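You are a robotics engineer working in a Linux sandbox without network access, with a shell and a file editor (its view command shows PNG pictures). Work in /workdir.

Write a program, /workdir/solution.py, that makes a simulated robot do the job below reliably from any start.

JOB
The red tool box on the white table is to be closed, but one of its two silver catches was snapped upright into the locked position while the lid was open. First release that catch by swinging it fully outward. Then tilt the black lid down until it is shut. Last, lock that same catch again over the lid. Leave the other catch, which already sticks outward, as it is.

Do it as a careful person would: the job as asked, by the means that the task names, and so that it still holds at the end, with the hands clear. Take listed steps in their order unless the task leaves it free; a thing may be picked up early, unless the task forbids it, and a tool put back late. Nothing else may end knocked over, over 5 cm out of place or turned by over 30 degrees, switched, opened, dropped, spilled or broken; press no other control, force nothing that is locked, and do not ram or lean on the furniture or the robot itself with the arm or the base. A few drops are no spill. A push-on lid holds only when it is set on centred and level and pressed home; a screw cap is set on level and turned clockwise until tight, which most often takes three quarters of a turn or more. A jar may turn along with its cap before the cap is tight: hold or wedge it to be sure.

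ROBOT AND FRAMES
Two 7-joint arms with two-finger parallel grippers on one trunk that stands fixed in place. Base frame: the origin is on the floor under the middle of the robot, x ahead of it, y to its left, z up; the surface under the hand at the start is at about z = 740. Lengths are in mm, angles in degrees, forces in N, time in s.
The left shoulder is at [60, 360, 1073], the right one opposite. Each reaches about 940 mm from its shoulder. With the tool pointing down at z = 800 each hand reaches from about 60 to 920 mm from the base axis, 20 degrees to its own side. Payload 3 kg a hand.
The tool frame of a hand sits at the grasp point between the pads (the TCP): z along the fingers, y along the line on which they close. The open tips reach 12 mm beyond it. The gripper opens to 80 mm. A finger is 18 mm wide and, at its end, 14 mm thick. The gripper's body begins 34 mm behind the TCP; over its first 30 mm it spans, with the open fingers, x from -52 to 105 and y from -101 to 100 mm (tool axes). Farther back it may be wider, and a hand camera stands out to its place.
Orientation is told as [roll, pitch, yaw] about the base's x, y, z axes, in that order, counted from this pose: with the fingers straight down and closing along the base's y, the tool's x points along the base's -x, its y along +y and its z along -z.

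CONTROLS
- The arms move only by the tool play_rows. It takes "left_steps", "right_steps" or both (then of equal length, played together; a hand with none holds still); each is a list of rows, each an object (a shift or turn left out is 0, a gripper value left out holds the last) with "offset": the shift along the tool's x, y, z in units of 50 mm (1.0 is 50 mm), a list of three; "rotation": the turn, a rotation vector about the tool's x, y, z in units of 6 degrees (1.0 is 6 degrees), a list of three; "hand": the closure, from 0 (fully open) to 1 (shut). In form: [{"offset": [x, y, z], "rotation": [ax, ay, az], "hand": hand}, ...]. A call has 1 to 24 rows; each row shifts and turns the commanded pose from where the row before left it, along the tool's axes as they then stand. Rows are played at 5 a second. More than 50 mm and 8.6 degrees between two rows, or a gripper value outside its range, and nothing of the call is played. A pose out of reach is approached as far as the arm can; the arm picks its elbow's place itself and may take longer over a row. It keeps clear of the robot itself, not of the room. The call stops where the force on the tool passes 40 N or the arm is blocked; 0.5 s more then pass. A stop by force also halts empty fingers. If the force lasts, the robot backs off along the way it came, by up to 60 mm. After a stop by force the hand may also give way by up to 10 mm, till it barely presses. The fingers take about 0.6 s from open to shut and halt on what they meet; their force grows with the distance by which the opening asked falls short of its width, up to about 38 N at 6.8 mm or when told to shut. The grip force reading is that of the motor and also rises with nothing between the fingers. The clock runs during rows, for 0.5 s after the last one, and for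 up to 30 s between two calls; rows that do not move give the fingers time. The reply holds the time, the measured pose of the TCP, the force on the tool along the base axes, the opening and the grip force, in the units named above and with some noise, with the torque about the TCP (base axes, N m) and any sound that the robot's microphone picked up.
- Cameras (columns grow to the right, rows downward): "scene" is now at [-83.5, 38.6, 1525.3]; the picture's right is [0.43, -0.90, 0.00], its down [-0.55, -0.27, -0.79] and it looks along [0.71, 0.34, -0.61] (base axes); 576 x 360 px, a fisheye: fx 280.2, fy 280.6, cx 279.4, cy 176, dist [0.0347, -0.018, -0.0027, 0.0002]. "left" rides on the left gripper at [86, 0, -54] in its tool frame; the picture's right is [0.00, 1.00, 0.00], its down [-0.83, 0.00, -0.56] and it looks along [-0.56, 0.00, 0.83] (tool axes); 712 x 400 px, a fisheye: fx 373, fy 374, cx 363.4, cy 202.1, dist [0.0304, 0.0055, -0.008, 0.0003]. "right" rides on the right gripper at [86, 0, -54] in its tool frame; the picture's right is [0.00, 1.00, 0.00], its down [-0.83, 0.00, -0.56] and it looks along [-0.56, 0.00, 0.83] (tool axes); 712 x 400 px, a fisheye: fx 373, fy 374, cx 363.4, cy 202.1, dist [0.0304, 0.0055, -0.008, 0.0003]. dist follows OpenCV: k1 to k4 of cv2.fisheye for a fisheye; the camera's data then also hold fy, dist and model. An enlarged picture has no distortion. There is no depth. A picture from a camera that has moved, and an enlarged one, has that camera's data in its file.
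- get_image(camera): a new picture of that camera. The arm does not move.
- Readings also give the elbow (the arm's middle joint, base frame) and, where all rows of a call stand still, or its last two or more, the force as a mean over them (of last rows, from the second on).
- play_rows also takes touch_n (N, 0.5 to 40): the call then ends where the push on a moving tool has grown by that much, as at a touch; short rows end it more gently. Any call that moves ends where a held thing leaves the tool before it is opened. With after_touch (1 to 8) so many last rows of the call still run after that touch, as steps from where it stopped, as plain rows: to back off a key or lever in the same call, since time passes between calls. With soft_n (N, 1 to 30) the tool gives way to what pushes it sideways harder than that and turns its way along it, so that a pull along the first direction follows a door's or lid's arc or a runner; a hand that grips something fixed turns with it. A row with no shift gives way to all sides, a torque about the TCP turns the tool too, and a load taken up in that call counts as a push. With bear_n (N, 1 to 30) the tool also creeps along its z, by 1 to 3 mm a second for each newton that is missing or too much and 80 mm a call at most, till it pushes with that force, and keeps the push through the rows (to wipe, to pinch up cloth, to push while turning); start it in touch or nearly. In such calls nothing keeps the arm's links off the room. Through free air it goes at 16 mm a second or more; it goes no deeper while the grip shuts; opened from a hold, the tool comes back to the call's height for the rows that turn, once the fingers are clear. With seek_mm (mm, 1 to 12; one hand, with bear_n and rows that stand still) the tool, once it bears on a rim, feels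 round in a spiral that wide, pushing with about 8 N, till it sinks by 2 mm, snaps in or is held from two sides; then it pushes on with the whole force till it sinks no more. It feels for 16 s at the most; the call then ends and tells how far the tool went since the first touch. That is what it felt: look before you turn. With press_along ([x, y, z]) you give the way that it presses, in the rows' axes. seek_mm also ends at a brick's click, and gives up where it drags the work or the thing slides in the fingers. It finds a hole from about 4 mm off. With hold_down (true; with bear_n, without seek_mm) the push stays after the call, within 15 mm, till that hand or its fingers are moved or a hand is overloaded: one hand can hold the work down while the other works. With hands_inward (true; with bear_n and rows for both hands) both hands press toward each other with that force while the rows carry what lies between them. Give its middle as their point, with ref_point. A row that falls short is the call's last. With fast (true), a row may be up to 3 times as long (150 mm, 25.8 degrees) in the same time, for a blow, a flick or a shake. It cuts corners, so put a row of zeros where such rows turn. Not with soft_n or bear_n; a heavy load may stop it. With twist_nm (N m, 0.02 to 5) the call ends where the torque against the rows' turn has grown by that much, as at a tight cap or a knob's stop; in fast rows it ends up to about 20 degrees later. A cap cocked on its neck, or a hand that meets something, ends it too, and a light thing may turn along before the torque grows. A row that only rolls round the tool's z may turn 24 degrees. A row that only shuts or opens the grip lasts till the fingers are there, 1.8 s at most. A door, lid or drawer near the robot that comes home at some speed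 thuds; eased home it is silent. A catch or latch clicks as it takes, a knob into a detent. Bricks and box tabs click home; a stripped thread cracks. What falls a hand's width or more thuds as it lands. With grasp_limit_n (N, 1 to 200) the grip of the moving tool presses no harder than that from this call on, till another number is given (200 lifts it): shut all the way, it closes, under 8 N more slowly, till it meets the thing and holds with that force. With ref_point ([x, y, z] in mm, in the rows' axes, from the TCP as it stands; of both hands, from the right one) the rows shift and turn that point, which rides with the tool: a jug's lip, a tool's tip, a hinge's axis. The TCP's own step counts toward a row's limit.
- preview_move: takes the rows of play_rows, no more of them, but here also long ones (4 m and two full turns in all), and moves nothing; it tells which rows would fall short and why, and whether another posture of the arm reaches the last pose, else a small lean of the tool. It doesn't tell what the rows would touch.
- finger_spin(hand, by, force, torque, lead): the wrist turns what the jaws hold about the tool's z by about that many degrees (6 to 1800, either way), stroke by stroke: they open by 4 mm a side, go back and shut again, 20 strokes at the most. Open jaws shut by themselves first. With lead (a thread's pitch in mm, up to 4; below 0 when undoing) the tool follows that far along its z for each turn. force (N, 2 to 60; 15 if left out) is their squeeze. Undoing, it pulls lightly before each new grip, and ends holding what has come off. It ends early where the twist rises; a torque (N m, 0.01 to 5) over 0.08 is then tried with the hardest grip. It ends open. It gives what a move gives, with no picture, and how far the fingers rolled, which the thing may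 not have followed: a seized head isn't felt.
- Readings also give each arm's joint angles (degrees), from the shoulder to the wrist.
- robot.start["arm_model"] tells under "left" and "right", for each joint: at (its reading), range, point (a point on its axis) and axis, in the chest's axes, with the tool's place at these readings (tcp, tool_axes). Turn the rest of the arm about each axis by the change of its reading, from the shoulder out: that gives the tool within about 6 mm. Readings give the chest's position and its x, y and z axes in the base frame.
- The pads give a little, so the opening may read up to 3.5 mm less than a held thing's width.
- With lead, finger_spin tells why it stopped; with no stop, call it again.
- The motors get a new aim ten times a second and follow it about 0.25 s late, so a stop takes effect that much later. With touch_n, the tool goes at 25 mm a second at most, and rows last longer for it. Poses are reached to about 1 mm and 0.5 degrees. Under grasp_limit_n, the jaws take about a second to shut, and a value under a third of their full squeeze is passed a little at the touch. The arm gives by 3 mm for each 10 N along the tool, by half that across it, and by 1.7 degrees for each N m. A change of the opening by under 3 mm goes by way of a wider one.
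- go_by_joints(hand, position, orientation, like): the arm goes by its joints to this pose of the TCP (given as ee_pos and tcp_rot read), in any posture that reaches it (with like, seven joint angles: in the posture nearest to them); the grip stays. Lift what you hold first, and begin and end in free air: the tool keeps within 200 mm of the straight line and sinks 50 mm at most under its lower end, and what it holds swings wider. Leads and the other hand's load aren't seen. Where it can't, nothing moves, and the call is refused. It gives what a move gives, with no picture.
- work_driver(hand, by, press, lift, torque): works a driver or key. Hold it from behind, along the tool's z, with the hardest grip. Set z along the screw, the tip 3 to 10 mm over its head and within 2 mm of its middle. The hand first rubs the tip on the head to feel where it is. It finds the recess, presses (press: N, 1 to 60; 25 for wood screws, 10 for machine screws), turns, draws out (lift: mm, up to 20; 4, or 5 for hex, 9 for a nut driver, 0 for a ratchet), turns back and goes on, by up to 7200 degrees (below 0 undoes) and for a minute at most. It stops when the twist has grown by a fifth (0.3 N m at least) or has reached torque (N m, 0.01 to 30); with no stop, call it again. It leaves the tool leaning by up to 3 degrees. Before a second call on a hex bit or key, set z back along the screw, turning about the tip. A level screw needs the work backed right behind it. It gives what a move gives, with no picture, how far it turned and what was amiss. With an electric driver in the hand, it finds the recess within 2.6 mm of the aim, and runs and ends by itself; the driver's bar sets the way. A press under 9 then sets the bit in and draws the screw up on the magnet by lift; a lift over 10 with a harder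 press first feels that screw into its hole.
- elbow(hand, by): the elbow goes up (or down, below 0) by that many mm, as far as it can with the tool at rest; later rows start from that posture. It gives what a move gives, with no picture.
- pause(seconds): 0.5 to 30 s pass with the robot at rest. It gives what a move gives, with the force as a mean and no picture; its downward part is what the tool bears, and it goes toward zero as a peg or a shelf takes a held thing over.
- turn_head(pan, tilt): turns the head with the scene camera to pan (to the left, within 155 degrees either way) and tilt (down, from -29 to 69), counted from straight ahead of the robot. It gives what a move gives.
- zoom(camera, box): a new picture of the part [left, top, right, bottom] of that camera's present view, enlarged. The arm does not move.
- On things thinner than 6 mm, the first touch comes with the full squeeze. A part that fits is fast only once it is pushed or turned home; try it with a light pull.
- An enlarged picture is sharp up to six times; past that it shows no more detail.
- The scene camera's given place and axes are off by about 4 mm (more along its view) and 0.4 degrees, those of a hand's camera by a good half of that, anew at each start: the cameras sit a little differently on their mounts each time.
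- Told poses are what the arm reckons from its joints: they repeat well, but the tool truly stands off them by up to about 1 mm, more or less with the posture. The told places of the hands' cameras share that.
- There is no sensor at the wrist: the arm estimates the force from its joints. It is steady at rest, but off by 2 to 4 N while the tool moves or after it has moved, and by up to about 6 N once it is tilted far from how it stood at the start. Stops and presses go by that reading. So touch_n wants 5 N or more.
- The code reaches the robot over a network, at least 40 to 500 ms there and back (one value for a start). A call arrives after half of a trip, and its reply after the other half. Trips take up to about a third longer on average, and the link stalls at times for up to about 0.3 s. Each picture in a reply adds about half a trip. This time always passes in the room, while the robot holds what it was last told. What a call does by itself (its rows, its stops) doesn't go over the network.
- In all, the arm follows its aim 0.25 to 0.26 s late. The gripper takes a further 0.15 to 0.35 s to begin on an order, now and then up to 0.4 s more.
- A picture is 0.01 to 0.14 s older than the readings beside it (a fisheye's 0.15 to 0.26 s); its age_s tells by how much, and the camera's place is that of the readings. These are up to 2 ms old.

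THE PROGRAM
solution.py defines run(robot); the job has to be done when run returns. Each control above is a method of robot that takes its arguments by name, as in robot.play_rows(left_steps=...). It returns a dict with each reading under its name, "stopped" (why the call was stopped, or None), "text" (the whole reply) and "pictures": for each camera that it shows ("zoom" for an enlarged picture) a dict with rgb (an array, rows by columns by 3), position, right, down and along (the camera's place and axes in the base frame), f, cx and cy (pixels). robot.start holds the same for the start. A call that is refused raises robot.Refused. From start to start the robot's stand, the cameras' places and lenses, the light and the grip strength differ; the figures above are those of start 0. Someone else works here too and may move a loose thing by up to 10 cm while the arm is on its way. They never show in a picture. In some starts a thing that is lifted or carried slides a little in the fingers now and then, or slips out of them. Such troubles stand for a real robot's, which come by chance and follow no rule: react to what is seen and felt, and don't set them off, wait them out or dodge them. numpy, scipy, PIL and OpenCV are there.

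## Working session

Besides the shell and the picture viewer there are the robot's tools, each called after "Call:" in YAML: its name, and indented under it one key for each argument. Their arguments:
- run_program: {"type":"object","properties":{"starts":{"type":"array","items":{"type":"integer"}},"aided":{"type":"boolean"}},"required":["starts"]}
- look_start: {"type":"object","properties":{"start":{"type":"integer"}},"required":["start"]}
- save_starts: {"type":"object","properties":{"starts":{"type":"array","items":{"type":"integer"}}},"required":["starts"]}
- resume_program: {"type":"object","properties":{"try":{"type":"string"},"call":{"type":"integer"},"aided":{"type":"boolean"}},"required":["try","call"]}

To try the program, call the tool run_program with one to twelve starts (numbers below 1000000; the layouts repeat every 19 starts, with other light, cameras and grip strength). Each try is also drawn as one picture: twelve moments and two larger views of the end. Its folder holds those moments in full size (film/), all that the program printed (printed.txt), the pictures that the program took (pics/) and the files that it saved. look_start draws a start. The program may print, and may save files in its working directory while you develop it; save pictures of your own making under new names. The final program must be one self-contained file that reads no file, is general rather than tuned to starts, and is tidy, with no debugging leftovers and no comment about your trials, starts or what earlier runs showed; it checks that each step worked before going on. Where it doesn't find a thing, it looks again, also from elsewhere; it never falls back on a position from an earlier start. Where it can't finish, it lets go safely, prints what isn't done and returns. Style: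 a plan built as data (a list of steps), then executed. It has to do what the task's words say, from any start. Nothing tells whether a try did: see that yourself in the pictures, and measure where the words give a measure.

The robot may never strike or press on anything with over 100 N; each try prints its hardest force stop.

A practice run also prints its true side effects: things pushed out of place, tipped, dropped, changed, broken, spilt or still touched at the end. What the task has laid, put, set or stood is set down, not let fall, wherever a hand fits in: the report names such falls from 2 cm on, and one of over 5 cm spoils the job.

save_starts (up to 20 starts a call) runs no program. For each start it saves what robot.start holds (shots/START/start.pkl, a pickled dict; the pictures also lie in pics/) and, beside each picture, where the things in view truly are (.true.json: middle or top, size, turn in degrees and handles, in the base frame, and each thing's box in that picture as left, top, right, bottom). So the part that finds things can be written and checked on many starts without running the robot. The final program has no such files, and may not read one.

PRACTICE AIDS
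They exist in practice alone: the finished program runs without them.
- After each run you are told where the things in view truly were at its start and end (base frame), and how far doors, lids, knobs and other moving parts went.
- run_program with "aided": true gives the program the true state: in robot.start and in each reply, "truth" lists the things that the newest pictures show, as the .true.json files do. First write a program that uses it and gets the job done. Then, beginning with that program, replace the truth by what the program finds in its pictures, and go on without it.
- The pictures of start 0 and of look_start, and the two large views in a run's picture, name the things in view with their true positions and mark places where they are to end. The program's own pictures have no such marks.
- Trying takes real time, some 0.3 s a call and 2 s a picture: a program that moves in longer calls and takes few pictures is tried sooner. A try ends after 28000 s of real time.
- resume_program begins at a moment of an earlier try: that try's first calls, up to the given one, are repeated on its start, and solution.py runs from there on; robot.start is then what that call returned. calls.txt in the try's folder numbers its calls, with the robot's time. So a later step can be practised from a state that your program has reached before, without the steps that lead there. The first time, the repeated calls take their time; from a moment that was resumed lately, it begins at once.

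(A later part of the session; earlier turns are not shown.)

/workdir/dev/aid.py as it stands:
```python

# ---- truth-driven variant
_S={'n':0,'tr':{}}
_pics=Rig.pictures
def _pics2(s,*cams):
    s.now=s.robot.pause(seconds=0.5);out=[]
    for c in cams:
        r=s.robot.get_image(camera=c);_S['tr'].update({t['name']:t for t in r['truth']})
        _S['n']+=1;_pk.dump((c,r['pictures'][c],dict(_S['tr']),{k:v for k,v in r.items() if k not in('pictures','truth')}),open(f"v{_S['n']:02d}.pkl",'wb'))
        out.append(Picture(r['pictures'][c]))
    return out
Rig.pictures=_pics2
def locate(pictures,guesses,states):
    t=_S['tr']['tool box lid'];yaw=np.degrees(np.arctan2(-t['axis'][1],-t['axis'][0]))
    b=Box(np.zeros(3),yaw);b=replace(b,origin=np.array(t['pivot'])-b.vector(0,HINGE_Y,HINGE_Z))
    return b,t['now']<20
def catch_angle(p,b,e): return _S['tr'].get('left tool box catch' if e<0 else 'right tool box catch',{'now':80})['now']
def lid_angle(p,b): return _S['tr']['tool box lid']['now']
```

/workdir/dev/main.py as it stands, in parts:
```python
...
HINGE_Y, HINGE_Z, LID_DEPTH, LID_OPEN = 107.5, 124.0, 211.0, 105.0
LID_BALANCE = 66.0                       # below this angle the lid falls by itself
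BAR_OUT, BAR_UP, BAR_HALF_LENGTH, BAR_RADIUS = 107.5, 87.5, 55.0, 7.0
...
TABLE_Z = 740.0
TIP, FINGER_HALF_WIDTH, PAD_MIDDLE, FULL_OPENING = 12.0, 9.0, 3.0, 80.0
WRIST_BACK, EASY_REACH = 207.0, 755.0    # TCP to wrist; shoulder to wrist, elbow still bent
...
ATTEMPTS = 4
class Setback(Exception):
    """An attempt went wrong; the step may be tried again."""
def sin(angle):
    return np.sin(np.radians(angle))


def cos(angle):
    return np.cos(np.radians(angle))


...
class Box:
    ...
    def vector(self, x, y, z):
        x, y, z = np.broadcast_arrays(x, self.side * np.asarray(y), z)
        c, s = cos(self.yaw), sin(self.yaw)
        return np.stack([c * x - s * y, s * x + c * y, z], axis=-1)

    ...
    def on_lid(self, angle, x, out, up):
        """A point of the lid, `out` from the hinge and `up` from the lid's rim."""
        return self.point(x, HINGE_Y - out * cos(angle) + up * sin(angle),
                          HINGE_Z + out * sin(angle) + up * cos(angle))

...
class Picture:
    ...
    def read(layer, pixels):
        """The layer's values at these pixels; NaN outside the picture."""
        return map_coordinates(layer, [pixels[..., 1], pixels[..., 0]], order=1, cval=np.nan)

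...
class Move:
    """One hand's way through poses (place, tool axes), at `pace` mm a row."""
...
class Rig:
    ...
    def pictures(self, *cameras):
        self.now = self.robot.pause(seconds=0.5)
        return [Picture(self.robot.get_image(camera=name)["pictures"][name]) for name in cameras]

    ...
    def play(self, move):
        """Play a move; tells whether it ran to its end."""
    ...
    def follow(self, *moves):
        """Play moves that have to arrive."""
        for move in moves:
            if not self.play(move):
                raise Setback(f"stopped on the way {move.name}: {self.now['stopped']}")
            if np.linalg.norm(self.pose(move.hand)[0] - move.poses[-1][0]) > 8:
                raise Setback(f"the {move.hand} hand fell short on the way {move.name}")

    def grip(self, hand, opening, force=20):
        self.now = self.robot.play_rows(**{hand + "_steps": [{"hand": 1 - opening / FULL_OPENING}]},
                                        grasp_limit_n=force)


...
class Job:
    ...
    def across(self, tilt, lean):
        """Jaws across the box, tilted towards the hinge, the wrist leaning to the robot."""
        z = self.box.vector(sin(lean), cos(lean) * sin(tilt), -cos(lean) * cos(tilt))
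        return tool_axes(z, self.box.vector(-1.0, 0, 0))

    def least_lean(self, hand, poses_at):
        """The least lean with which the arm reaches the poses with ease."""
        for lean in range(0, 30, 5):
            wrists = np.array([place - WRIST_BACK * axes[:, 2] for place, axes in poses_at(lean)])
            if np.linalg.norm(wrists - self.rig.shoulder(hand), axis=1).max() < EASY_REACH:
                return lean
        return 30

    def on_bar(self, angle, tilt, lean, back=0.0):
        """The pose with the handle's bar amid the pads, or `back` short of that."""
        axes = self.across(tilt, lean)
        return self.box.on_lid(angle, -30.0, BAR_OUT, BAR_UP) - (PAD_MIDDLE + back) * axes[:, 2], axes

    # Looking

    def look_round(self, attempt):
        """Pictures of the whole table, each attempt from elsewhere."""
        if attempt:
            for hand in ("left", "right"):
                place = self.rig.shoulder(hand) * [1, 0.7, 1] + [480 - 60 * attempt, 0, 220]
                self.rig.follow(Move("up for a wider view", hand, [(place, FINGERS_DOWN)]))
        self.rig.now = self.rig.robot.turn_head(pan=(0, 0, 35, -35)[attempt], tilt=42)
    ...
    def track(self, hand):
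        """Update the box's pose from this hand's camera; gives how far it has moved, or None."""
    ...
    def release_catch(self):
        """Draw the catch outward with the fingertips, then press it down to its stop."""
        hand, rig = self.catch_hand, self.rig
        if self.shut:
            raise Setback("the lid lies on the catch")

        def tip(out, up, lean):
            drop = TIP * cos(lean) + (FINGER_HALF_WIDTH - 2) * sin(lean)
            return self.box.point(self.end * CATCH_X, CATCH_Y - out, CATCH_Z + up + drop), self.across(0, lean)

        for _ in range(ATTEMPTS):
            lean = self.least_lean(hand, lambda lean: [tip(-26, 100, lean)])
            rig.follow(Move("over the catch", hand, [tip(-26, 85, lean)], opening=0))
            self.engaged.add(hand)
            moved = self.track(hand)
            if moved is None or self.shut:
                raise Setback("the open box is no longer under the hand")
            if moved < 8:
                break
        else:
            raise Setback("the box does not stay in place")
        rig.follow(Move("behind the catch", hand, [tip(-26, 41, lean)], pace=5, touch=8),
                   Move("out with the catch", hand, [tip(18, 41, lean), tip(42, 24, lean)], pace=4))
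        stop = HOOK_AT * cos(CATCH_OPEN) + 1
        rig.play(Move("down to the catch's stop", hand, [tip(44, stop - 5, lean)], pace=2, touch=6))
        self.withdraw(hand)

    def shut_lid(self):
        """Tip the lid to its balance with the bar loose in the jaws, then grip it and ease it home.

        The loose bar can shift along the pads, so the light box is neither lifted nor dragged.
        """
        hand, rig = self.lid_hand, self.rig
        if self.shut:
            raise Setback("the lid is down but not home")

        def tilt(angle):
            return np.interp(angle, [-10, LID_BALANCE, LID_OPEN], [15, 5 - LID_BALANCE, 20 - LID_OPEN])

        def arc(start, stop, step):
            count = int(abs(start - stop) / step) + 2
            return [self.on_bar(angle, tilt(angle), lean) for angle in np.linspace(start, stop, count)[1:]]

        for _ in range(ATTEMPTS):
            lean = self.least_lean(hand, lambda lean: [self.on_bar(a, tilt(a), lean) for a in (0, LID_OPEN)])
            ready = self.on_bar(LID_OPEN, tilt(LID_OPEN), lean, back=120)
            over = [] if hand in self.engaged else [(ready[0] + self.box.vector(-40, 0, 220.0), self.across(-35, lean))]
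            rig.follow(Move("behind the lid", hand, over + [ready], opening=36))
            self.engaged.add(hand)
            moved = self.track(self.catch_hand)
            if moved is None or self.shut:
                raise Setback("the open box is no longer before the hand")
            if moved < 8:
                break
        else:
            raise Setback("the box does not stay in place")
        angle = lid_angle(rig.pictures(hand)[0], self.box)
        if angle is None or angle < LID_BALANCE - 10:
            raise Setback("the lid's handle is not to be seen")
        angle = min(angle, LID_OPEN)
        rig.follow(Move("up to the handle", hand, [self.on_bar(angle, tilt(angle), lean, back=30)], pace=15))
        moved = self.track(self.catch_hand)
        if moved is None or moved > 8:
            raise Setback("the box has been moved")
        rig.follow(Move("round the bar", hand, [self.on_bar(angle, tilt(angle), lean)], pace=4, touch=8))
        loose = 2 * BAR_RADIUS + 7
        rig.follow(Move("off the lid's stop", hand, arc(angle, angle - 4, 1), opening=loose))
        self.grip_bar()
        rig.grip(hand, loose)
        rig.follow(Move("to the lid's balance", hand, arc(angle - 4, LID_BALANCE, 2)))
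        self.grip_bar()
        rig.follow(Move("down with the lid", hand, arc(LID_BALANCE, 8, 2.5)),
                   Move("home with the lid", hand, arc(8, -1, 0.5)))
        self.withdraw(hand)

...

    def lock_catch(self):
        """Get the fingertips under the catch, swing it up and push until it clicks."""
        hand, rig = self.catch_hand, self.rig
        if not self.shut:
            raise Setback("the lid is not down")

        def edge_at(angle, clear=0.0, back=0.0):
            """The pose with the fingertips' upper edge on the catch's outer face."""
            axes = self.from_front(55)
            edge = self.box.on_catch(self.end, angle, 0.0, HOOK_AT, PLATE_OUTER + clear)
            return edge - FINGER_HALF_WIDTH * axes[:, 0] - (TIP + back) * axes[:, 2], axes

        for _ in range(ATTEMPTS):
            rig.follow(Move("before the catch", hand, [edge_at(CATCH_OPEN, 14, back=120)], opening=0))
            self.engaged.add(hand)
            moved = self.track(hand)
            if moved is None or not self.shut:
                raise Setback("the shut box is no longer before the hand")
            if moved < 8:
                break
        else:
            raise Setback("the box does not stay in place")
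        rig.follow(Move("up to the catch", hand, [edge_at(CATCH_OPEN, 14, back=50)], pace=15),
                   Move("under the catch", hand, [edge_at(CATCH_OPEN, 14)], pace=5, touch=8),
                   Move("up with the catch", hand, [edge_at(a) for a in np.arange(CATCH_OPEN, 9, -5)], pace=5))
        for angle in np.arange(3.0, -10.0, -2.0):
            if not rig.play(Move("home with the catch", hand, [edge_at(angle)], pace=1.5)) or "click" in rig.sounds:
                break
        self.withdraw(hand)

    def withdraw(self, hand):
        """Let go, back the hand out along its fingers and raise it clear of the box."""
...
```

Call:
run_program:
  starts: [0,1,2,3]
  aided: true

```text
start 0: the program ran to its end; ended at 101 s after 55 calls; force stops 0; side effects: none; picture: runs/006_start0/film.png
truly, at the start (base frame, mm): left tool box catch middle [688.0, -68.0, 865.0], turned to 0.0 degrees (shut 0.0, open 80.0); tool box lid middle [800.0, 225.0, 959.0], turned to 105.0 degrees (shut 0.0, open 105.0); game clock rocker middle [555.0, -337.0, 800.0], turned to -5.0 degrees (shut -5.0, open 5.0)
truly, at the end (base frame, mm): left tool box catch middle [690.0, -68.0, 865.0], turned to 0.1 degrees (shut 0.0, open 80.0); tool box lid middle [802.0, 47.0, 907.0], turned to -0.0 degrees (shut 0.0, open 105.0); elbow minus button middle [845.0, -243.0, 768.0], slid to -0.0 (shut 0.0, open 2.0); down button middle [843.0, -211.0, 768.0], slid to -0.0 (shut 0.0, open 2.0); save button middle [814.0, -176.0, 768.0], slid to -0.0 (shut 0.0, open 2.0); button pad middle [795.0, -226.0, 753.0], turned 93.0 degrees; go button middle [841.0, -175.0, 768.0], slid to -0.0 (shut 0.0, open 2.0); home button middle [877.0, -257.0, 768.0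], slid to -0.0 (shut 0.0, open 2.0); right tool box catch middle [915.0, -90.0, 829.0], turned to 80.0 degrees (shut 0.0, open 80.0); game clock rocker middle [555.0, -337.0, 800.0], turned to -5.0 degrees (shut -5.0, open 5.0); game clock middle [584.0, -341.0, 766.0], turned 82.0 degrees; piece tray middle [870.0, -435.0, 751.0], turned 86.0 degrees; tool box middle [802.0, 48.0, 801.0], turned 0.0 degrees
truly, parts that move: left tool box catch turns from 0 (shut) to 80 (open) degrees: 0 at the start, 0 to 80 on the way, 0.1 at the end; tool box lid turns from 0 (shut) to 105 (open) degrees: 105 at the start, -0 to 105 on the way, -0 at the end; game clock rocker turns from -5 (shut) to 5 (open) degrees: -5 at the start, -5 to -5 on the way, -5 at the end; elbow plus button slides from 0 (shut) to 2 (open) mm: -0 at the start, -0 to -0 on the way, -0 at the end; shoulder plus button slides from 0 (shut) to 2 (open) mm: -0 at the start, -0 to -0 on the way, -0 at the end; up button slides from 0 (shut) to 2 (open) mm: -0 at the start, -0 to -0 on the way, -0 at the end; elbow minus button slides from 0 (shut) to 2 (open) mm: -0 at the start, -0 to -0 on the way, -0 at the end; shoulder minus button slides from 0 (shut) to 2 (open) mm: -0 at the start, -0 to -0 on the way, -0 at the end
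Done: find the box and its upright catch
Done: swing that catch fully outward
tilt the lid down until it is shut: the left hand fell short on the way home with the lid
Done: tilt the lid down until it is shut
Done: lock that catch over the lid
Done: take the hands clear

start 1: the program ran to its end; ended at 93 s after 55 calls; force stops 0; side effects: none; picture: runs/006_start1/film.png
truly, at the start (base frame, mm): left tool box catch middle [638.0, -118.0, 865.0], turned to 0.0 degrees (shut 0.0, open 80.0); tool box lid middle [750.0, 175.0, 959.0], turned to 105.0 degrees (shut 0.0, open 105.0)
truly, at the end (base frame, mm): left tool box catch middle [640.0, -117.0, 865.0], turned to 0.1 degrees (shut 0.0, open 80.0); tool box lid middle [751.0, -1.0, 907.0], turned to -0.0 degrees (shut 0.0, open 105.0); elbow minus button middle [795.0, -293.0, 768.0], slid to -0.0 (shut 0.0, open 2.0); down button middle [793.0, -261.0, 768.0], slid to -0.0 (shut 0.0, open 2.0); save button middle [764.0, -226.0, 768.0], slid to -0.0 (shut 0.0, open 2.0); button pad middle [745.0, -276.0, 753.0], turned 93.0 degrees; go button middle [791.0, -225.0, 768.0], slid to -0.0 (shut 0.0, open 2.0); home button middle [827.0, -307.0, 768.0], slid to -0.0 (shut 0.0, open 2.0); game clock rocker middle [505.0, -387.0, 800.0], turned to -5.0 degrees (shut -5.0, open 5.0); right tool box catch middle [864.0, -138.0, 829.0], turned to 80.0 degrees (shut 0.0, open 80.0); game clock middle [534.0, -391.0, 766.0], turned 82.0 degrees; piece tray middle [820.0, -485.0, 751.0], turned 86.0 degrees; tool box middle [751.0, -1.0, 801.0], turned 0.0 degrees
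truly, parts that move: left tool box catch turns from 0 (shut) to 80 (open) degrees: 0 at the start, 0 to 80 on the way, 0.1 at the end; tool box lid turns from 0 (shut) to 105 (open) degrees: 105 at the start, -0 to 105 on the way, -0 at the end; elbow plus button slides from 0 (shut) to 2 (open) mm: -0 at the start, -0 to -0 on the way, -0 at the end; shoulder plus button slides from 0 (shut) to 2 (open) mm: -0 at the start, -0 to -0 on the way, -0 at the end; up button slides from 0 (shut) to 2 (open) mm: -0 at the start, -0 to -0 on the way, -0 at the end; elbow minus button slides from 0 (shut) to 2 (open) mm: -0 at the start, -0 to -0 on the way, -0 at the end; shoulder minus button slides from 0 (shut) to 2 (open) mm: -0 at the start, -0 to -0 on the way, -0 at the end; down button slides from 0 (shut) to 2 (open) mm: -0 at the start, -0 to -0 on the way, -0 at the end
Done: find the box and its upright catch
Done: swing that catch fully outward
Done: tilt the lid down until it is shut
Done: lock that catch over the lid
Done: take the hands clear

start 2: the program ran to its end; ended at 89 s after 55 calls; force stops 0; side effects: none; picture: runs/006_start2/film.png
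truly, at the start (base frame, mm): left tool box catch middle [588.0, -168.0, 865.0], turned to 0.0 degrees (shut 0.0, open 80.0); tool box lid middle [700.0, 125.0, 959.0], turned to 105.0 degrees (shut 0.0, open 105.0); game clock rocker middle [455.0, -437.0, 800.0], turned to -5.0 degrees (shut -5.0, open 5.0)
truly, at the end (base frame, mm): left tool box catch middle [590.0, -169.0, 865.0], turned to 0.1 degrees (shut 0.0, open 80.0); tool box lid middle [702.0, -53.0, 907.0], turned to -0.0 degrees (shut 0.0, open 105.0); elbow minus button middle [745.0, -343.0, 768.0], slid to -0.0 (shut 0.0, open 2.0); down button middle [743.0, -311.0, 768.0], slid to -0.0 (shut 0.0, open 2.0); save button middle [714.0, -276.0, 768.0], slid to -0.0 (shut 0.0, open 2.0); button pad middle [695.0, -326.0, 753.0], turned 93.0 degrees; home button middle [777.0, -357.0, 768.0], slid to -0.0 (shut 0.0, open 2.0); go button middle [741.0, -275.0, 768.0], slid to -0.0 (shut 0.0, open 2.0); game clock rocker middle [455.0, -437.0, 800.0], turned to -5.0 degrees (shut -5.0, open 5.0); right tool box catch middle [815.0, -190.0, 829.0], turned to 80.0 degrees (shut 0.0, open 80.0); game clock middle [484.0, -441.0, 766.0], turned 82.0 degrees; piece tray middle [770.0, -535.0, 751.0], turned 86.0 degrees; tool box middle [701.0, -53.0, 801.0], turned 0.0 degrees
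truly, parts that move: left tool box catch turns from 0 (shut) to 80 (open) degrees: 0 at the start, 0 to 80 on the way, 0.1 at the end; tool box lid turns from 0 (shut) to 105 (open) degrees: 105 at the start, -0 to 105 on the way, -0 at the end; game clock rocker turns from -5 (shut) to 5 (open) degrees: -5 at the start, -5 to -5 on the way, -5 at the end; elbow plus button slides from 0 (shut) to 2 (open) mm: -0 at the start, -0 to -0 on the way, -0 at the end; shoulder plus button slides from 0 (shut) to 2 (open) mm: -0 at the start, -0 to -0 on the way, -0 at the end; up button slides from 0 (shut) to 2 (open) mm: -0 at the start, -0 to -0 on the way, -0 at the end; button pad power switch slides from 0 (shut) to 12 (open) mm: 12 at the start, 12 to 12 on the way, 12 at the end; elbow minus button slides from 0 (shut) to 2 (open) mm: -0 at the start, -0 to -0 on the way, -0 at the end
Done: find the box and its upright catch
Done: swing that catch fully outward
Done: tilt the lid down until it is shut
Done: lock that catch over the lid
Done: take the hands clear

start 3: the program ran to its end; ended at 108 s after 55 calls; force stops 0; side effects: none; picture: runs/006_start3/film.png
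truly, at the start (base frame, mm): left tool box catch middle [638.0, -168.0, 865.0], turned to 0.0 degrees (shut 0.0, open 80.0); tool box lid middle [750.0, 125.0, 959.0], turned to 105.0 degrees (shut 0.0, open 105.0)
truly, at the end (base frame, mm): left tool box catch middle [640.0, -166.0, 865.0], turned to 0.1 degrees (shut 0.0, open 80.0); tool box lid middle [752.0, -51.0, 907.0], turned to -0.0 degrees (shut 0.0, open 105.0); elbow minus button middle [795.0, -343.0, 768.0], slid to -0.0 (shut 0.0, open 2.0); down button middle [793.0, -311.0, 768.0], slid to -0.0 (shut 0.0, open 2.0); save button middle [764.0, -276.0, 768.0], slid to -0.0 (shut 0.0, open 2.0); button pad middle [745.0, -326.0, 753.0], turned 93.0 degrees; go button middle [791.0, -275.0, 768.0], slid to -0.0 (shut 0.0, open 2.0); home button middle [827.0, -357.0, 768.0], slid to -0.0 (shut 0.0, open 2.0); game clock rocker middle [505.0, -437.0, 800.0], turned to -5.0 degrees (shut -5.0, open 5.0); right tool box catch middle [864.0, -189.0, 829.0], turned to 80.0 degrees (shut 0.0, open 80.0); game clock middle [534.0, -441.0, 766.0], turned 82.0 degrees; piece tray middle [820.0, -535.0, 751.0], turned 86.0 degrees; tool box middle [752.0, -51.0, 801.0], turned 0.0 degrees
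truly, parts that move: left tool box catch turns from 0 (shut) to 80 (open) degrees: 0 at the start, 0 to 80 on the way, 0.1 at the end; tool box lid turns from 0 (shut) to 105 (open) degrees: 105 at the start, -0 to 105 on the way, -0 at the end; elbow plus button slides from 0 (shut) to 2 (open) mm: -0 at the start, -0 to -0 on the way, -0 at the end; shoulder plus button slides from 0 (shut) to 2 (open) mm: -0 at the start, -0 to -0 on the way, -0 at the end; up button slides from 0 (shut) to 2 (open) mm: -0 at the start, -0 to -0 on the way, -0 at the end; button pad power switch slides from 0 (shut) to 12 (open) mm: 12 at the start, 12 to 12 on the way, 12 at the end; elbow minus button slides from 0 (shut) to 2 (open) mm: -0 at the start, -0 to -0 on the way, -0 at the end; shoulder minus button slides from 0 (shut) to 2 (open) mm: -0 at the start, -0 to -0 on the way, -0 at the end
Done: find the box and its upright catch
Done: swing that catch fully outward
Done: tilt the lid down until it is shut
Done: lock that catch over the lid
Done: take the hands clear
```

```bash
cd /workdir; cat runs/006_start0/log.txt | sed 's/stopped in row//; s/, /,/g'| cut -c1-190; for s in 1 2 3; do grep -E 'balance|lid  |with the lid|grip|home' runs/006_start$s/log.txt | sed 's/, /,/g' | tail -9| cut -c1-170; echo; done
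```

```text
  8.1 to the front of the bo [750.5,-260.5,957.5] F [-1.2,2.8,-1.2] w 0.0   [0.0,105.0,'-'] ([800.0,156.0,864.0],'pivot')
 15.3 over the catch         [688.0,-32.5,929.7] F [-0.2,0.0,0.4] w 0.0   [0.0,105.0,80.0] ([800.0,47.0,801.0],0.0,0)
 19.5 behind the catch       [687.7,-32.2,886.0] F [-0.4,0.0,0.7] w 0.0   [0.0,105.0,80.0] ([800.0,47.0,801.0],0.0,0)
 24.1 out with the catch     [687.4,-100.9,868.9] F [0.8,0.5,2.1] w 0.0   [61.3,105.0,80.0] ([800.0,47.0,801.0],0.0,0)
 26.9 down to the catch's st [688.7,-101.0,853.6] F [0.7,-0.8,2.4] w 0.0 STOP  10 (right hand): the force on the tool changed by as mu  [80.0,105.0,80.0] ([800.0,47.0,801.0],0.0,0)
 28.5 away from the box      [688.0,-101.5,923.3] F [0.9,-0.2,-0.2] w 0.0   [80.0,105.0,80.0] ([800.0,47.0,801.0],0.0,0)
 32.4 to the front of the bo [750.7,-259.4,957.3] F [-1.2,3.7,0.5] w 0.0   [80.0,105.0,'-'] ([800.0,156.0,864.0],'pivot')
 40.1 behind the lid         [748.6,388.9,955.5] F [0.9,-2.1,-4.3] w 36.2   [80.0,105.0,'-'] ([800.0,156.0,864.0],'pivot')
 45.3 up to the handle       [763.5,300.4,948.2] F [1.0,-0.7,-5.7] w 36.2   [80.0,105.0,'-'] ([800.0,156.0,864.0],'pivot')
 49.3 round the bar          [769.3,271.7,945.5] F [1.1,-0.4,-4.8] w 36.2   [80.0,105.0,'-'] ([800.0,156.0,864.0],'pivot')
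 51.0 off the lid's stop     [769.4,265.7,952.6] F [0.0,0.4,-6.5] w 21.8   [80.0,102.4,'-'] ([800.0,156.0,864.0],'pivot')
 53.1 grip 0 [769.4,264.7,952.9] F [0.9,-1.7,-4.9] w 13.8 19.0  [80.0,100.3,'-'] ([800.0,157.0,864.0],'pivot')
 54.8 grip 21.0 [769.5,264.9,952.3] F [0.6,-1.4,-7.9] w 21.4 1.5  [80.0,102.4,'-'] ([800.0,159.0,864.0],'pivot')
 59.2 to the lid's balance   [769.3,195.3,1001.2] F [0.1,-2.4,-1.6] w 21.1   [80.0,60.5,80.0] ([799.0,52.0,801.0],0.0,0)
 61.5 grip 0 [769.5,195.5,1003.3] F [-0.3,-1.6,0.8] w 13.8 19.1  [80.0,61.7,80.0] ([799.0,52.0,801.0],0.0,0)
 67.1 down with the lid      [769.2,61.3,963.6] F [-3.6,-0.8,-2.6] w 13.8   [80.0,2.0,80.0] ([799.0,54.0,801.0],0.0,0)
 71.6 home with the lid      [771.9,50.1,960.4] F [-3.3,6.3,4.1] w 13.8   [80.0,-0.0,80.0] ([802.0,48.0,801.0],0.0,0)
 73.8 grip 36 [772.0,50.1,960.6] F [-0.9,2.0,0.7] w 35.8 0.1  [80.0,-0.0,80.0] ([802.0,48.0,801.0],0.0,0)
 78.5 away from the box      [579.8,141.0,1201.1] F [-0.4,-1.4,0.6] w 35.8   [80.0,-0.0,80.0] ([802.0,48.0,801.0],0.0,0)
 83.5 before the catch       [692.7,-223.8,883.3] F [-1.2,0.9,1.3] w 0.0   [80.0,-0.0,80.0] ([802.0,48.0,801.0],0.0,0)
 86.8 up to the catch        [692.1,-165.9,843.3] F [-0.6,2.5,-0.3] w 0.0   [80.0,-0.0,'-'] ([801.0,157.0,864.0],'pivot')
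 89.8 under the catch        [691.8,-124.3,814.3] F [-1.3,1.5,0.6] w 0.0   [80.0,-0.0,80.0] ([802.0,48.0,801.0],0.0,0)
 94.0 up with the catch      [691.6,-93.6,877.1] F [0.0,0.5,-0.6] w 0.0   [9.5,-0.0,80.0] ([802.0,48.0,801.0],0.0,0)
 95.5 home with the catch    [691.5,-87.6,879.2] F [-0.7,0.5,-0.6] w 0.0  heard: click [0.1,-0.0,80.0] ([802.0,48.0,801.0],0.0,0)
 97.0 away from the box      [691.3,-145.2,919.8] F [-0.5,1.7,0.0] w 0.0   [0.1,-0.0,80.0] ([802.0,48.0,801.0],0.0,0)
 99.6 to the front of the bo [755.8,-258.3,956.6] F [-1.6,2.3,-1.4] w 0.0   [0.1,-0.0,80.0] ([801.0,157.0,864.0],'pivot')
 37.9 behind the lid         [710.0,340.8,956.0] F [-2.2,0.9,-2.1] w 35.7   [80.0,105.0,'-'] ([750.0,106.0,864.0],'pivot')
 49.3 grip 0 [720.2,215.3,952.2] F [-2.4,-0.7,-1.4] w 13.9 20.5  [80.0,101.0,'-'] ([750.0,107.0,864.0],'pivot')
 50.5 grip 21.0 [720.3,216.0,952.4] F [0.1,0.7,-5.2] w 21.5 1.3  [80.0,102.6,'-'] ([750.0,108.0,864.0],'pivot')
 54.8 to the lid's balance   [719.8,144.6,1000.1] F [-1.9,1.6,-1.6] w 20.9   [80.0,63.7,80.0] ([750.0,-1.0,801.0],0.0,0)
 56.2 grip 0 [719.7,144.8,1002.2] F [-1.1,-0.4,4.1] w 13.9 19.5  [80.0,63.3,80.0] ([750.0,-1.0,801.0],0.0,0)
 61.7 down with the lid      [718.6,10.4,964.5] F [-0.7,-3.4,-1.7] w 13.9   [80.0,3.0,80.0] ([749.0,2.0,801.0],0.0,0)
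 66.1 home with the lid      [721.0,1.1,959.1] F [-0.3,7.4,6.8] w 13.9   [80.0,-0.0,80.0] ([751.0,-1.0,801.0],0.0,0)
 68.2 grip 36 [721.0,1.1,959.2] F [1.0,1.4,-0.2] w 35.9 0.0  [80.0,-0.0,80.0] ([751.0,-1.0,801.0],0.0,0)
 88.8 home with the catch    [640.1,-137.3,878.5] F [-0.7,1.2,0.5] w 0.0  heard: click [0.1,-0.0,80.0] ([751.0,-1.0,801.0],0.0,0)

 35.7 behind the lid         [670.0,291.0,955.3] F [-0.5,1.1,0.6] w 36.5   [80.0,105.0,'-'] ([700.0,56.0,864.0],'pivot')
 46.8 grip 0 [670.4,165.6,952.8] F [-0.6,-1.0,0.3] w 13.9 19.8  [80.0,100.6,'-'] ([700.0,57.0,864.0],'pivot')
 48.0 grip 21.0 [670.5,165.6,953.3] F [0.1,-0.4,-3.4] w 21.2 1.7  [80.0,102.1,'-'] ([700.0,57.0,864.0],'pivot')
 52.2 to the lid's balance   [670.2,94.8,1000.0] F [0.7,-0.8,0.6] w 20.9   [80.0,62.5,80.0] ([700.0,-52.0,801.0],0.0,0)
 53.8 grip 0 [670.5,95.7,1002.0] F [3.4,0.4,4.0] w 13.9 20.7  [80.0,63.7,80.0] ([700.0,-52.0,801.0],0.0,0)
 59.2 down with the lid      [668.6,-39.3,964.7] F [-1.0,-3.1,-1.0] w 13.9   [80.0,2.7,80.0] ([698.0,-47.0,801.0],0.0,0)
 63.7 home with the lid      [672.3,-51.2,959.6] F [-0.2,4.4,7.4] w 13.9   [80.0,-0.0,80.0] ([701.0,-53.0,801.0],0.0,0)
 65.1 grip 36 [672.4,-51.2,959.7] F [1.6,0.3,1.0] w 35.8 0.1  [80.0,-0.0,80.0] ([701.0,-53.0,801.0],0.0,0)
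 85.1 home with the catch    [591.7,-189.0,880.0] F [2.2,0.5,1.2] w 0.0  heard: click [0.1,-0.0,80.0] ([701.0,-53.0,801.0],0.0,0)

 42.4 behind the lid         [688.4,287.1,956.2] F [0.4,-1.1,-4.1] w 36.4   [80.0,105.0,'-'] ([750.0,56.0,864.0],'pivot')
 57.3 grip 0 [719.4,164.3,953.2] F [-0.5,-1.0,-3.6] w 14.0 21.0  [80.0,100.4,'-'] ([750.0,57.0,864.0],'pivot')
 59.5 grip 21.0 [719.7,164.5,953.2] F [-1.0,-1.8,-6.0] w 21.6 1.4  [80.0,102.2,'-'] ([750.0,58.0,864.0],'pivot')
 64.0 to the lid's balance   [718.3,95.6,999.9] F [-0.7,0.6,-1.8] w 21.2   [80.0,65.2,80.0] ([750.0,-51.0,801.0],0.0,0)
 66.3 grip 0 [718.4,95.6,1001.3] F [-1.0,-0.4,1.3] w 14.0 20.9  [80.0,63.8,80.0] ([750.0,-51.0,801.0],0.0,0)
 72.0 down with the lid      [718.6,-39.3,966.4] F [1.0,-2.2,-0.2] w 14.0   [80.0,4.3,80.0] ([750.0,-49.0,801.0],0.0,0)
 76.7 home with the lid      [720.7,-48.7,958.2] F [-1.5,6.7,8.2] w 14.0   [80.0,-0.0,80.0] ([752.0,-51.0,801.0],0.0,0)
 78.5 grip 36 [720.7,-48.6,958.1] F [-1.0,2.0,1.1] w 36.0 0.1  [80.0,-0.0,80.0] ([752.0,-51.0,801.0],0.0,0)
102.0 home with the catch    [639.9,-186.0,879.8] F [1.1,1.9,-1.3] w 0.0  heard: click [0.1,-0.0,80.0] ([752.0,-51.0,801.0],0.0,0)
```

```bash
cd /workdir; python3 - <<'E'
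s=open('dev/main.py').read()
a=s.index("    def shut_lid(self):");b=s.index("    def lock_catch(self):")
s=s[:a]+'''    def shut_lid(self):
        """Close the fingers under the handle's bar and take the lid down along its arc.

        The bar lies loose behind the pads: it cannot get out, yet it has play, so the light
        box is neither lifted nor dragged.
        """
        hand, rig = self.lid_hand, self.rig
        if self.shut:
            raise Setback("the lid is down but not home")

        def arc(start, stop, step):
            count = int(abs(start - stop) / step) + 2
            return [self.round_bar(angle, lean) for angle in np.linspace(start, stop, count)[1:]]

        for _ in range(ATTEMPTS):
            lean = self.least_lean(hand, lambda lean: [self.round_bar(a, lean) for a in (0, LID_OPEN)], 15)
            ready = self.round_bar(LID_OPEN, lean, back=135)
            over = [] if hand in self.engaged else [(ready[0] + self.box.vector(-40, 0, 230.0), self.across(-35, lean))]
            rig.follow(Move("behind the lid", hand, over + [ready], opening=36))
            self.engaged.add(hand)
            moved = self.track(self.catch_hand)
            if moved is None or self.shut:
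                raise Setback("the open box is no longer before the hand")
            if moved < 8:
                break
        else:
            raise Setback("the box does not stay in place")
        angle = lid_angle(rig.pictures(hand)[0], self.box)
        if angle is None or angle < LID_BALANCE - 10:
            raise Setback("the lid's handle is not to be seen")
        angle = min(angle, LID_OPEN)
        rig.follow(Move("up to the handle", hand, [self.round_bar(angle, lean, back=45)], pace=15))
        moved = self.track(self.catch_hand)
        if moved is None or moved > 8:
            raise Setback("the box has been moved")
        rig.follow(Move("past the bar", hand, [self.round_bar(angle, lean, back=5)], pace=4, touch=8),
                   Move("against the lid", hand, arc(angle, angle - 7, 1)))
        rig.grip(hand, 6)
        rig.pictures(hand)
        for a0, a1 in ((angle-7,85),(85,70),(70,55),(55,30),(30,8)):
            rig.follow(Move("down with the lid %d"%a1, hand, arc(a0, a1, 2.5)))
        rig.follow(Move("home with the lid", hand, arc(8, -0.5, 0.5)))
        rig.play(Move("onto the lid", hand, [self.round_bar(0, lean, back=-14)], pace=1, touch=6))
        self.withdraw(hand)

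'''+s[b:]
a=s.index("    def on_bar(");b=s.index("    # Looking")
s=s[:a]+'''    def round_bar(self, angle, lean, back=0.0):
        """The pose with the handle's bar resting behind the pads, or `back` short of that."""
        axes = self.across(np.interp(angle, [0, LID_OPEN], [0, 5]) - angle, lean)
        behind = PAD_BACK + (BAR_RADIUS + FINGER_HALF_WIDTH * sin(lean)) / cos(lean)
        return self.box.on_lid(angle, -35.0, BAR_OUT - 3, BAR_UP) + (behind - back) * axes[:, 2], axes

'''+s[b:]
s=s.replace("PAD_MIDDLE, FULL_OPENING = 12.0, 9.0, 3.0, 80.0","PAD_BACK, FULL_OPENING = 12.0, 9.0, 6.5, 80.0")
s=s.replace("def least_lean(self, hand, poses_at):","def least_lean(self, hand, poses_at, most):").replace("range(0, 30, 5)","range(0, most, 5)").replace("        return 30\n","        return most\n")
s=s.replace("[tip(-26, 100, lean)])","[tip(-26, 100, lean)], 30)")
open('dev/main.py','w').write(s)
E
cat dev/main.py dev/log.py dev/aid.py > solution.py
```

```text
(no output)
```

Call:
run_program:
  starts: [20,23]
  aided: true

```text
start 20: the program ran to its end; ended at 94 s after 59 calls; force stops 0; side effects: none; picture: runs/007_start20/film.png
truly, at the start (base frame, mm): left tool box catch middle [638.0, -118.0, 865.0], turned to 0.0 degrees (shut 0.0, open 80.0); tool box lid middle [750.0, 175.0, 959.0], turned to 105.0 degrees (shut 0.0, open 105.0)
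truly, at the end (base frame, mm): left tool box catch middle [638.0, -120.0, 865.0], turned to 0.1 degrees (shut 0.0, open 80.0); tool box lid middle [750.0, -5.0, 907.0], turned to -0.0 degrees (shut 0.0, open 105.0); elbow minus button middle [795.0, -293.0, 768.0], slid to -0.0 (shut 0.0, open 2.0); down button middle [793.0, -261.0, 768.0], slid to -0.0 (shut 0.0, open 2.0); save button middle [764.0, -226.0, 768.0], slid to -0.0 (shut 0.0, open 2.0); button pad middle [745.0, -276.0, 753.0], turned 93.0 degrees; go button middle [791.0, -225.0, 768.0], slid to -0.0 (shut 0.0, open 2.0); home button middle [827.0, -307.0, 768.0], slid to -0.0 (shut 0.0, open 2.0); game clock rocker middle [505.0, -387.0, 800.0], turned to -5.0 degrees (shut -5.0, open 5.0); right tool box catch middle [862.0, -142.0, 829.0], turned to 80.0 degrees (shut 0.0, open 80.0); game clock middle [534.0, -391.0, 766.0], turned 82.0 degrees; piece tray middle [820.0, -485.0, 751.0], turned 86.0 degrees; tool box middle [750.0, -4.0, 801.0], turned 0.0 degrees
truly, parts that move: left tool box catch turns from 0 (shut) to 80 (open) degrees: 0 at the start, 0 to 80 on the way, 0.1 at the end; tool box lid turns from 0 (shut) to 105 (open) degrees: 105 at the start, -0 to 105 on the way, -0 at the end; elbow plus button slides from 0 (shut) to 2 (open) mm: -0 at the start, -0 to -0 on the way, -0 at the end; shoulder plus button slides from 0 (shut) to 2 (open) mm: -0 at the start, -0 to -0 on the way, -0 at the end; up button slides from 0 (shut) to 2 (open) mm: -0 at the start, -0 to -0 on the way, -0 at the end; elbow minus button slides from 0 (shut) to 2 (open) mm: -0 at the start, -0 to -0 on the way, -0 at the end; shoulder minus button slides from 0 (shut) to 2 (open) mm: -0 at the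 start, -0 to -0 on the way, -0 at the end; down button slides from 0 (shut) to 2 (open) mm: -0 at the start, -0 to -0 on the way, -0 at the end
Done: find the box and its upright catch
Done: swing that catch fully outward
Done: tilt the lid down until it is shut
Done: lock that catch over the lid
Done: take the hands clear

start 23: the program ran to its end; ended at 98 s after 59 calls; force stops 0; side effects: none; picture: runs/007_start23/film.png
truly, at the start (base frame, mm): left tool box catch middle [688.0, -68.0, 865.0], turned to 0.0 degrees (shut 0.0, open 80.0); tool box lid middle [800.0, 225.0, 959.0], turned to 105.0 degrees (shut 0.0, open 105.0); game clock rocker middle [555.0, -337.0, 800.0], turned to -5.0 degrees (shut -5.0, open 5.0)
truly, at the end (base frame, mm): left tool box catch middle [689.0, -70.0, 865.0], turned to 0.1 degrees (shut 0.0, open 80.0); tool box lid middle [800.0, 45.0, 907.0], turned to -0.0 degrees (shut 0.0, open 105.0); up button middle [816.0, -212.0, 768.0], slid to -0.0 (shut 0.0, open 2.0); elbow minus button middle [845.0, -243.0, 768.0], slid to -0.0 (shut 0.0, open 2.0); down button middle [843.0, -211.0, 768.0], slid to -0.0 (shut 0.0, open 2.0); save button middle [814.0, -176.0, 768.0], slid to -0.0 (shut 0.0, open 2.0); button pad middle [795.0, -226.0, 753.0], turned 93.0 degrees; go button middle [841.0, -175.0, 768.0], slid to -0.0 (shut 0.0, open 2.0); home button middle [877.0, -257.0, 768.0], slid to -0.0 (shut 0.0, open 2.0); game clock rocker middle [555.0, -337.0, 800.0], turned to -5.0 degrees (shut -5.0, open 5.0); right tool box catch middle [913.0, -92.0, 829.0], turned to 80.0 degrees (shut 0.0, open 80.0); game clock middle [584.0, -341.0, 766.0], turned 82.0 degrees; piece tray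 middle [870.0, -435.0, 751.0], turned 86.0 degrees; tool box middle [800.0, 45.0, 801.0], turned 0.0 degrees
truly, parts that move: left tool box catch turns from 0 (shut) to 80 (open) degrees: 0 at the start, 0 to 80 on the way, 0.1 at the end; tool box lid turns from 0 (shut) to 105 (open) degrees: 105 at the start, -0 to 105 on the way, -0 at the end; game clock rocker turns from -5 (shut) to 5 (open) degrees: -5 at the start, -5 to -5 on the way, -5 at the end; elbow plus button slides from 0 (shut) to 2 (open) mm: -0 at the start, -0 to -0 on the way, -0 at the end; shoulder plus button slides from 0 (shut) to 2 (open) mm: -0 at the start, -0 to -0 on the way, -0 at the end; up button slides from 0 (shut) to 2 (open) mm: -0 at the start, -0 to -0 on the way, -0 at the end; elbow minus button slides from 0 (shut) to 2 (open) mm: -0 at the start, -0 to -0 on the way, -0 at the end; shoulder minus button slides from 0 (shut) to 2 (open) mm: -0 at the start, -0 to -0 on the way, -0 at the end
Done: find the box and its upright catch
Done: swing that catch fully outward
Done: tilt the lid down until it is shut
Done: lock that catch over the lid
Done: take the hands clear
```

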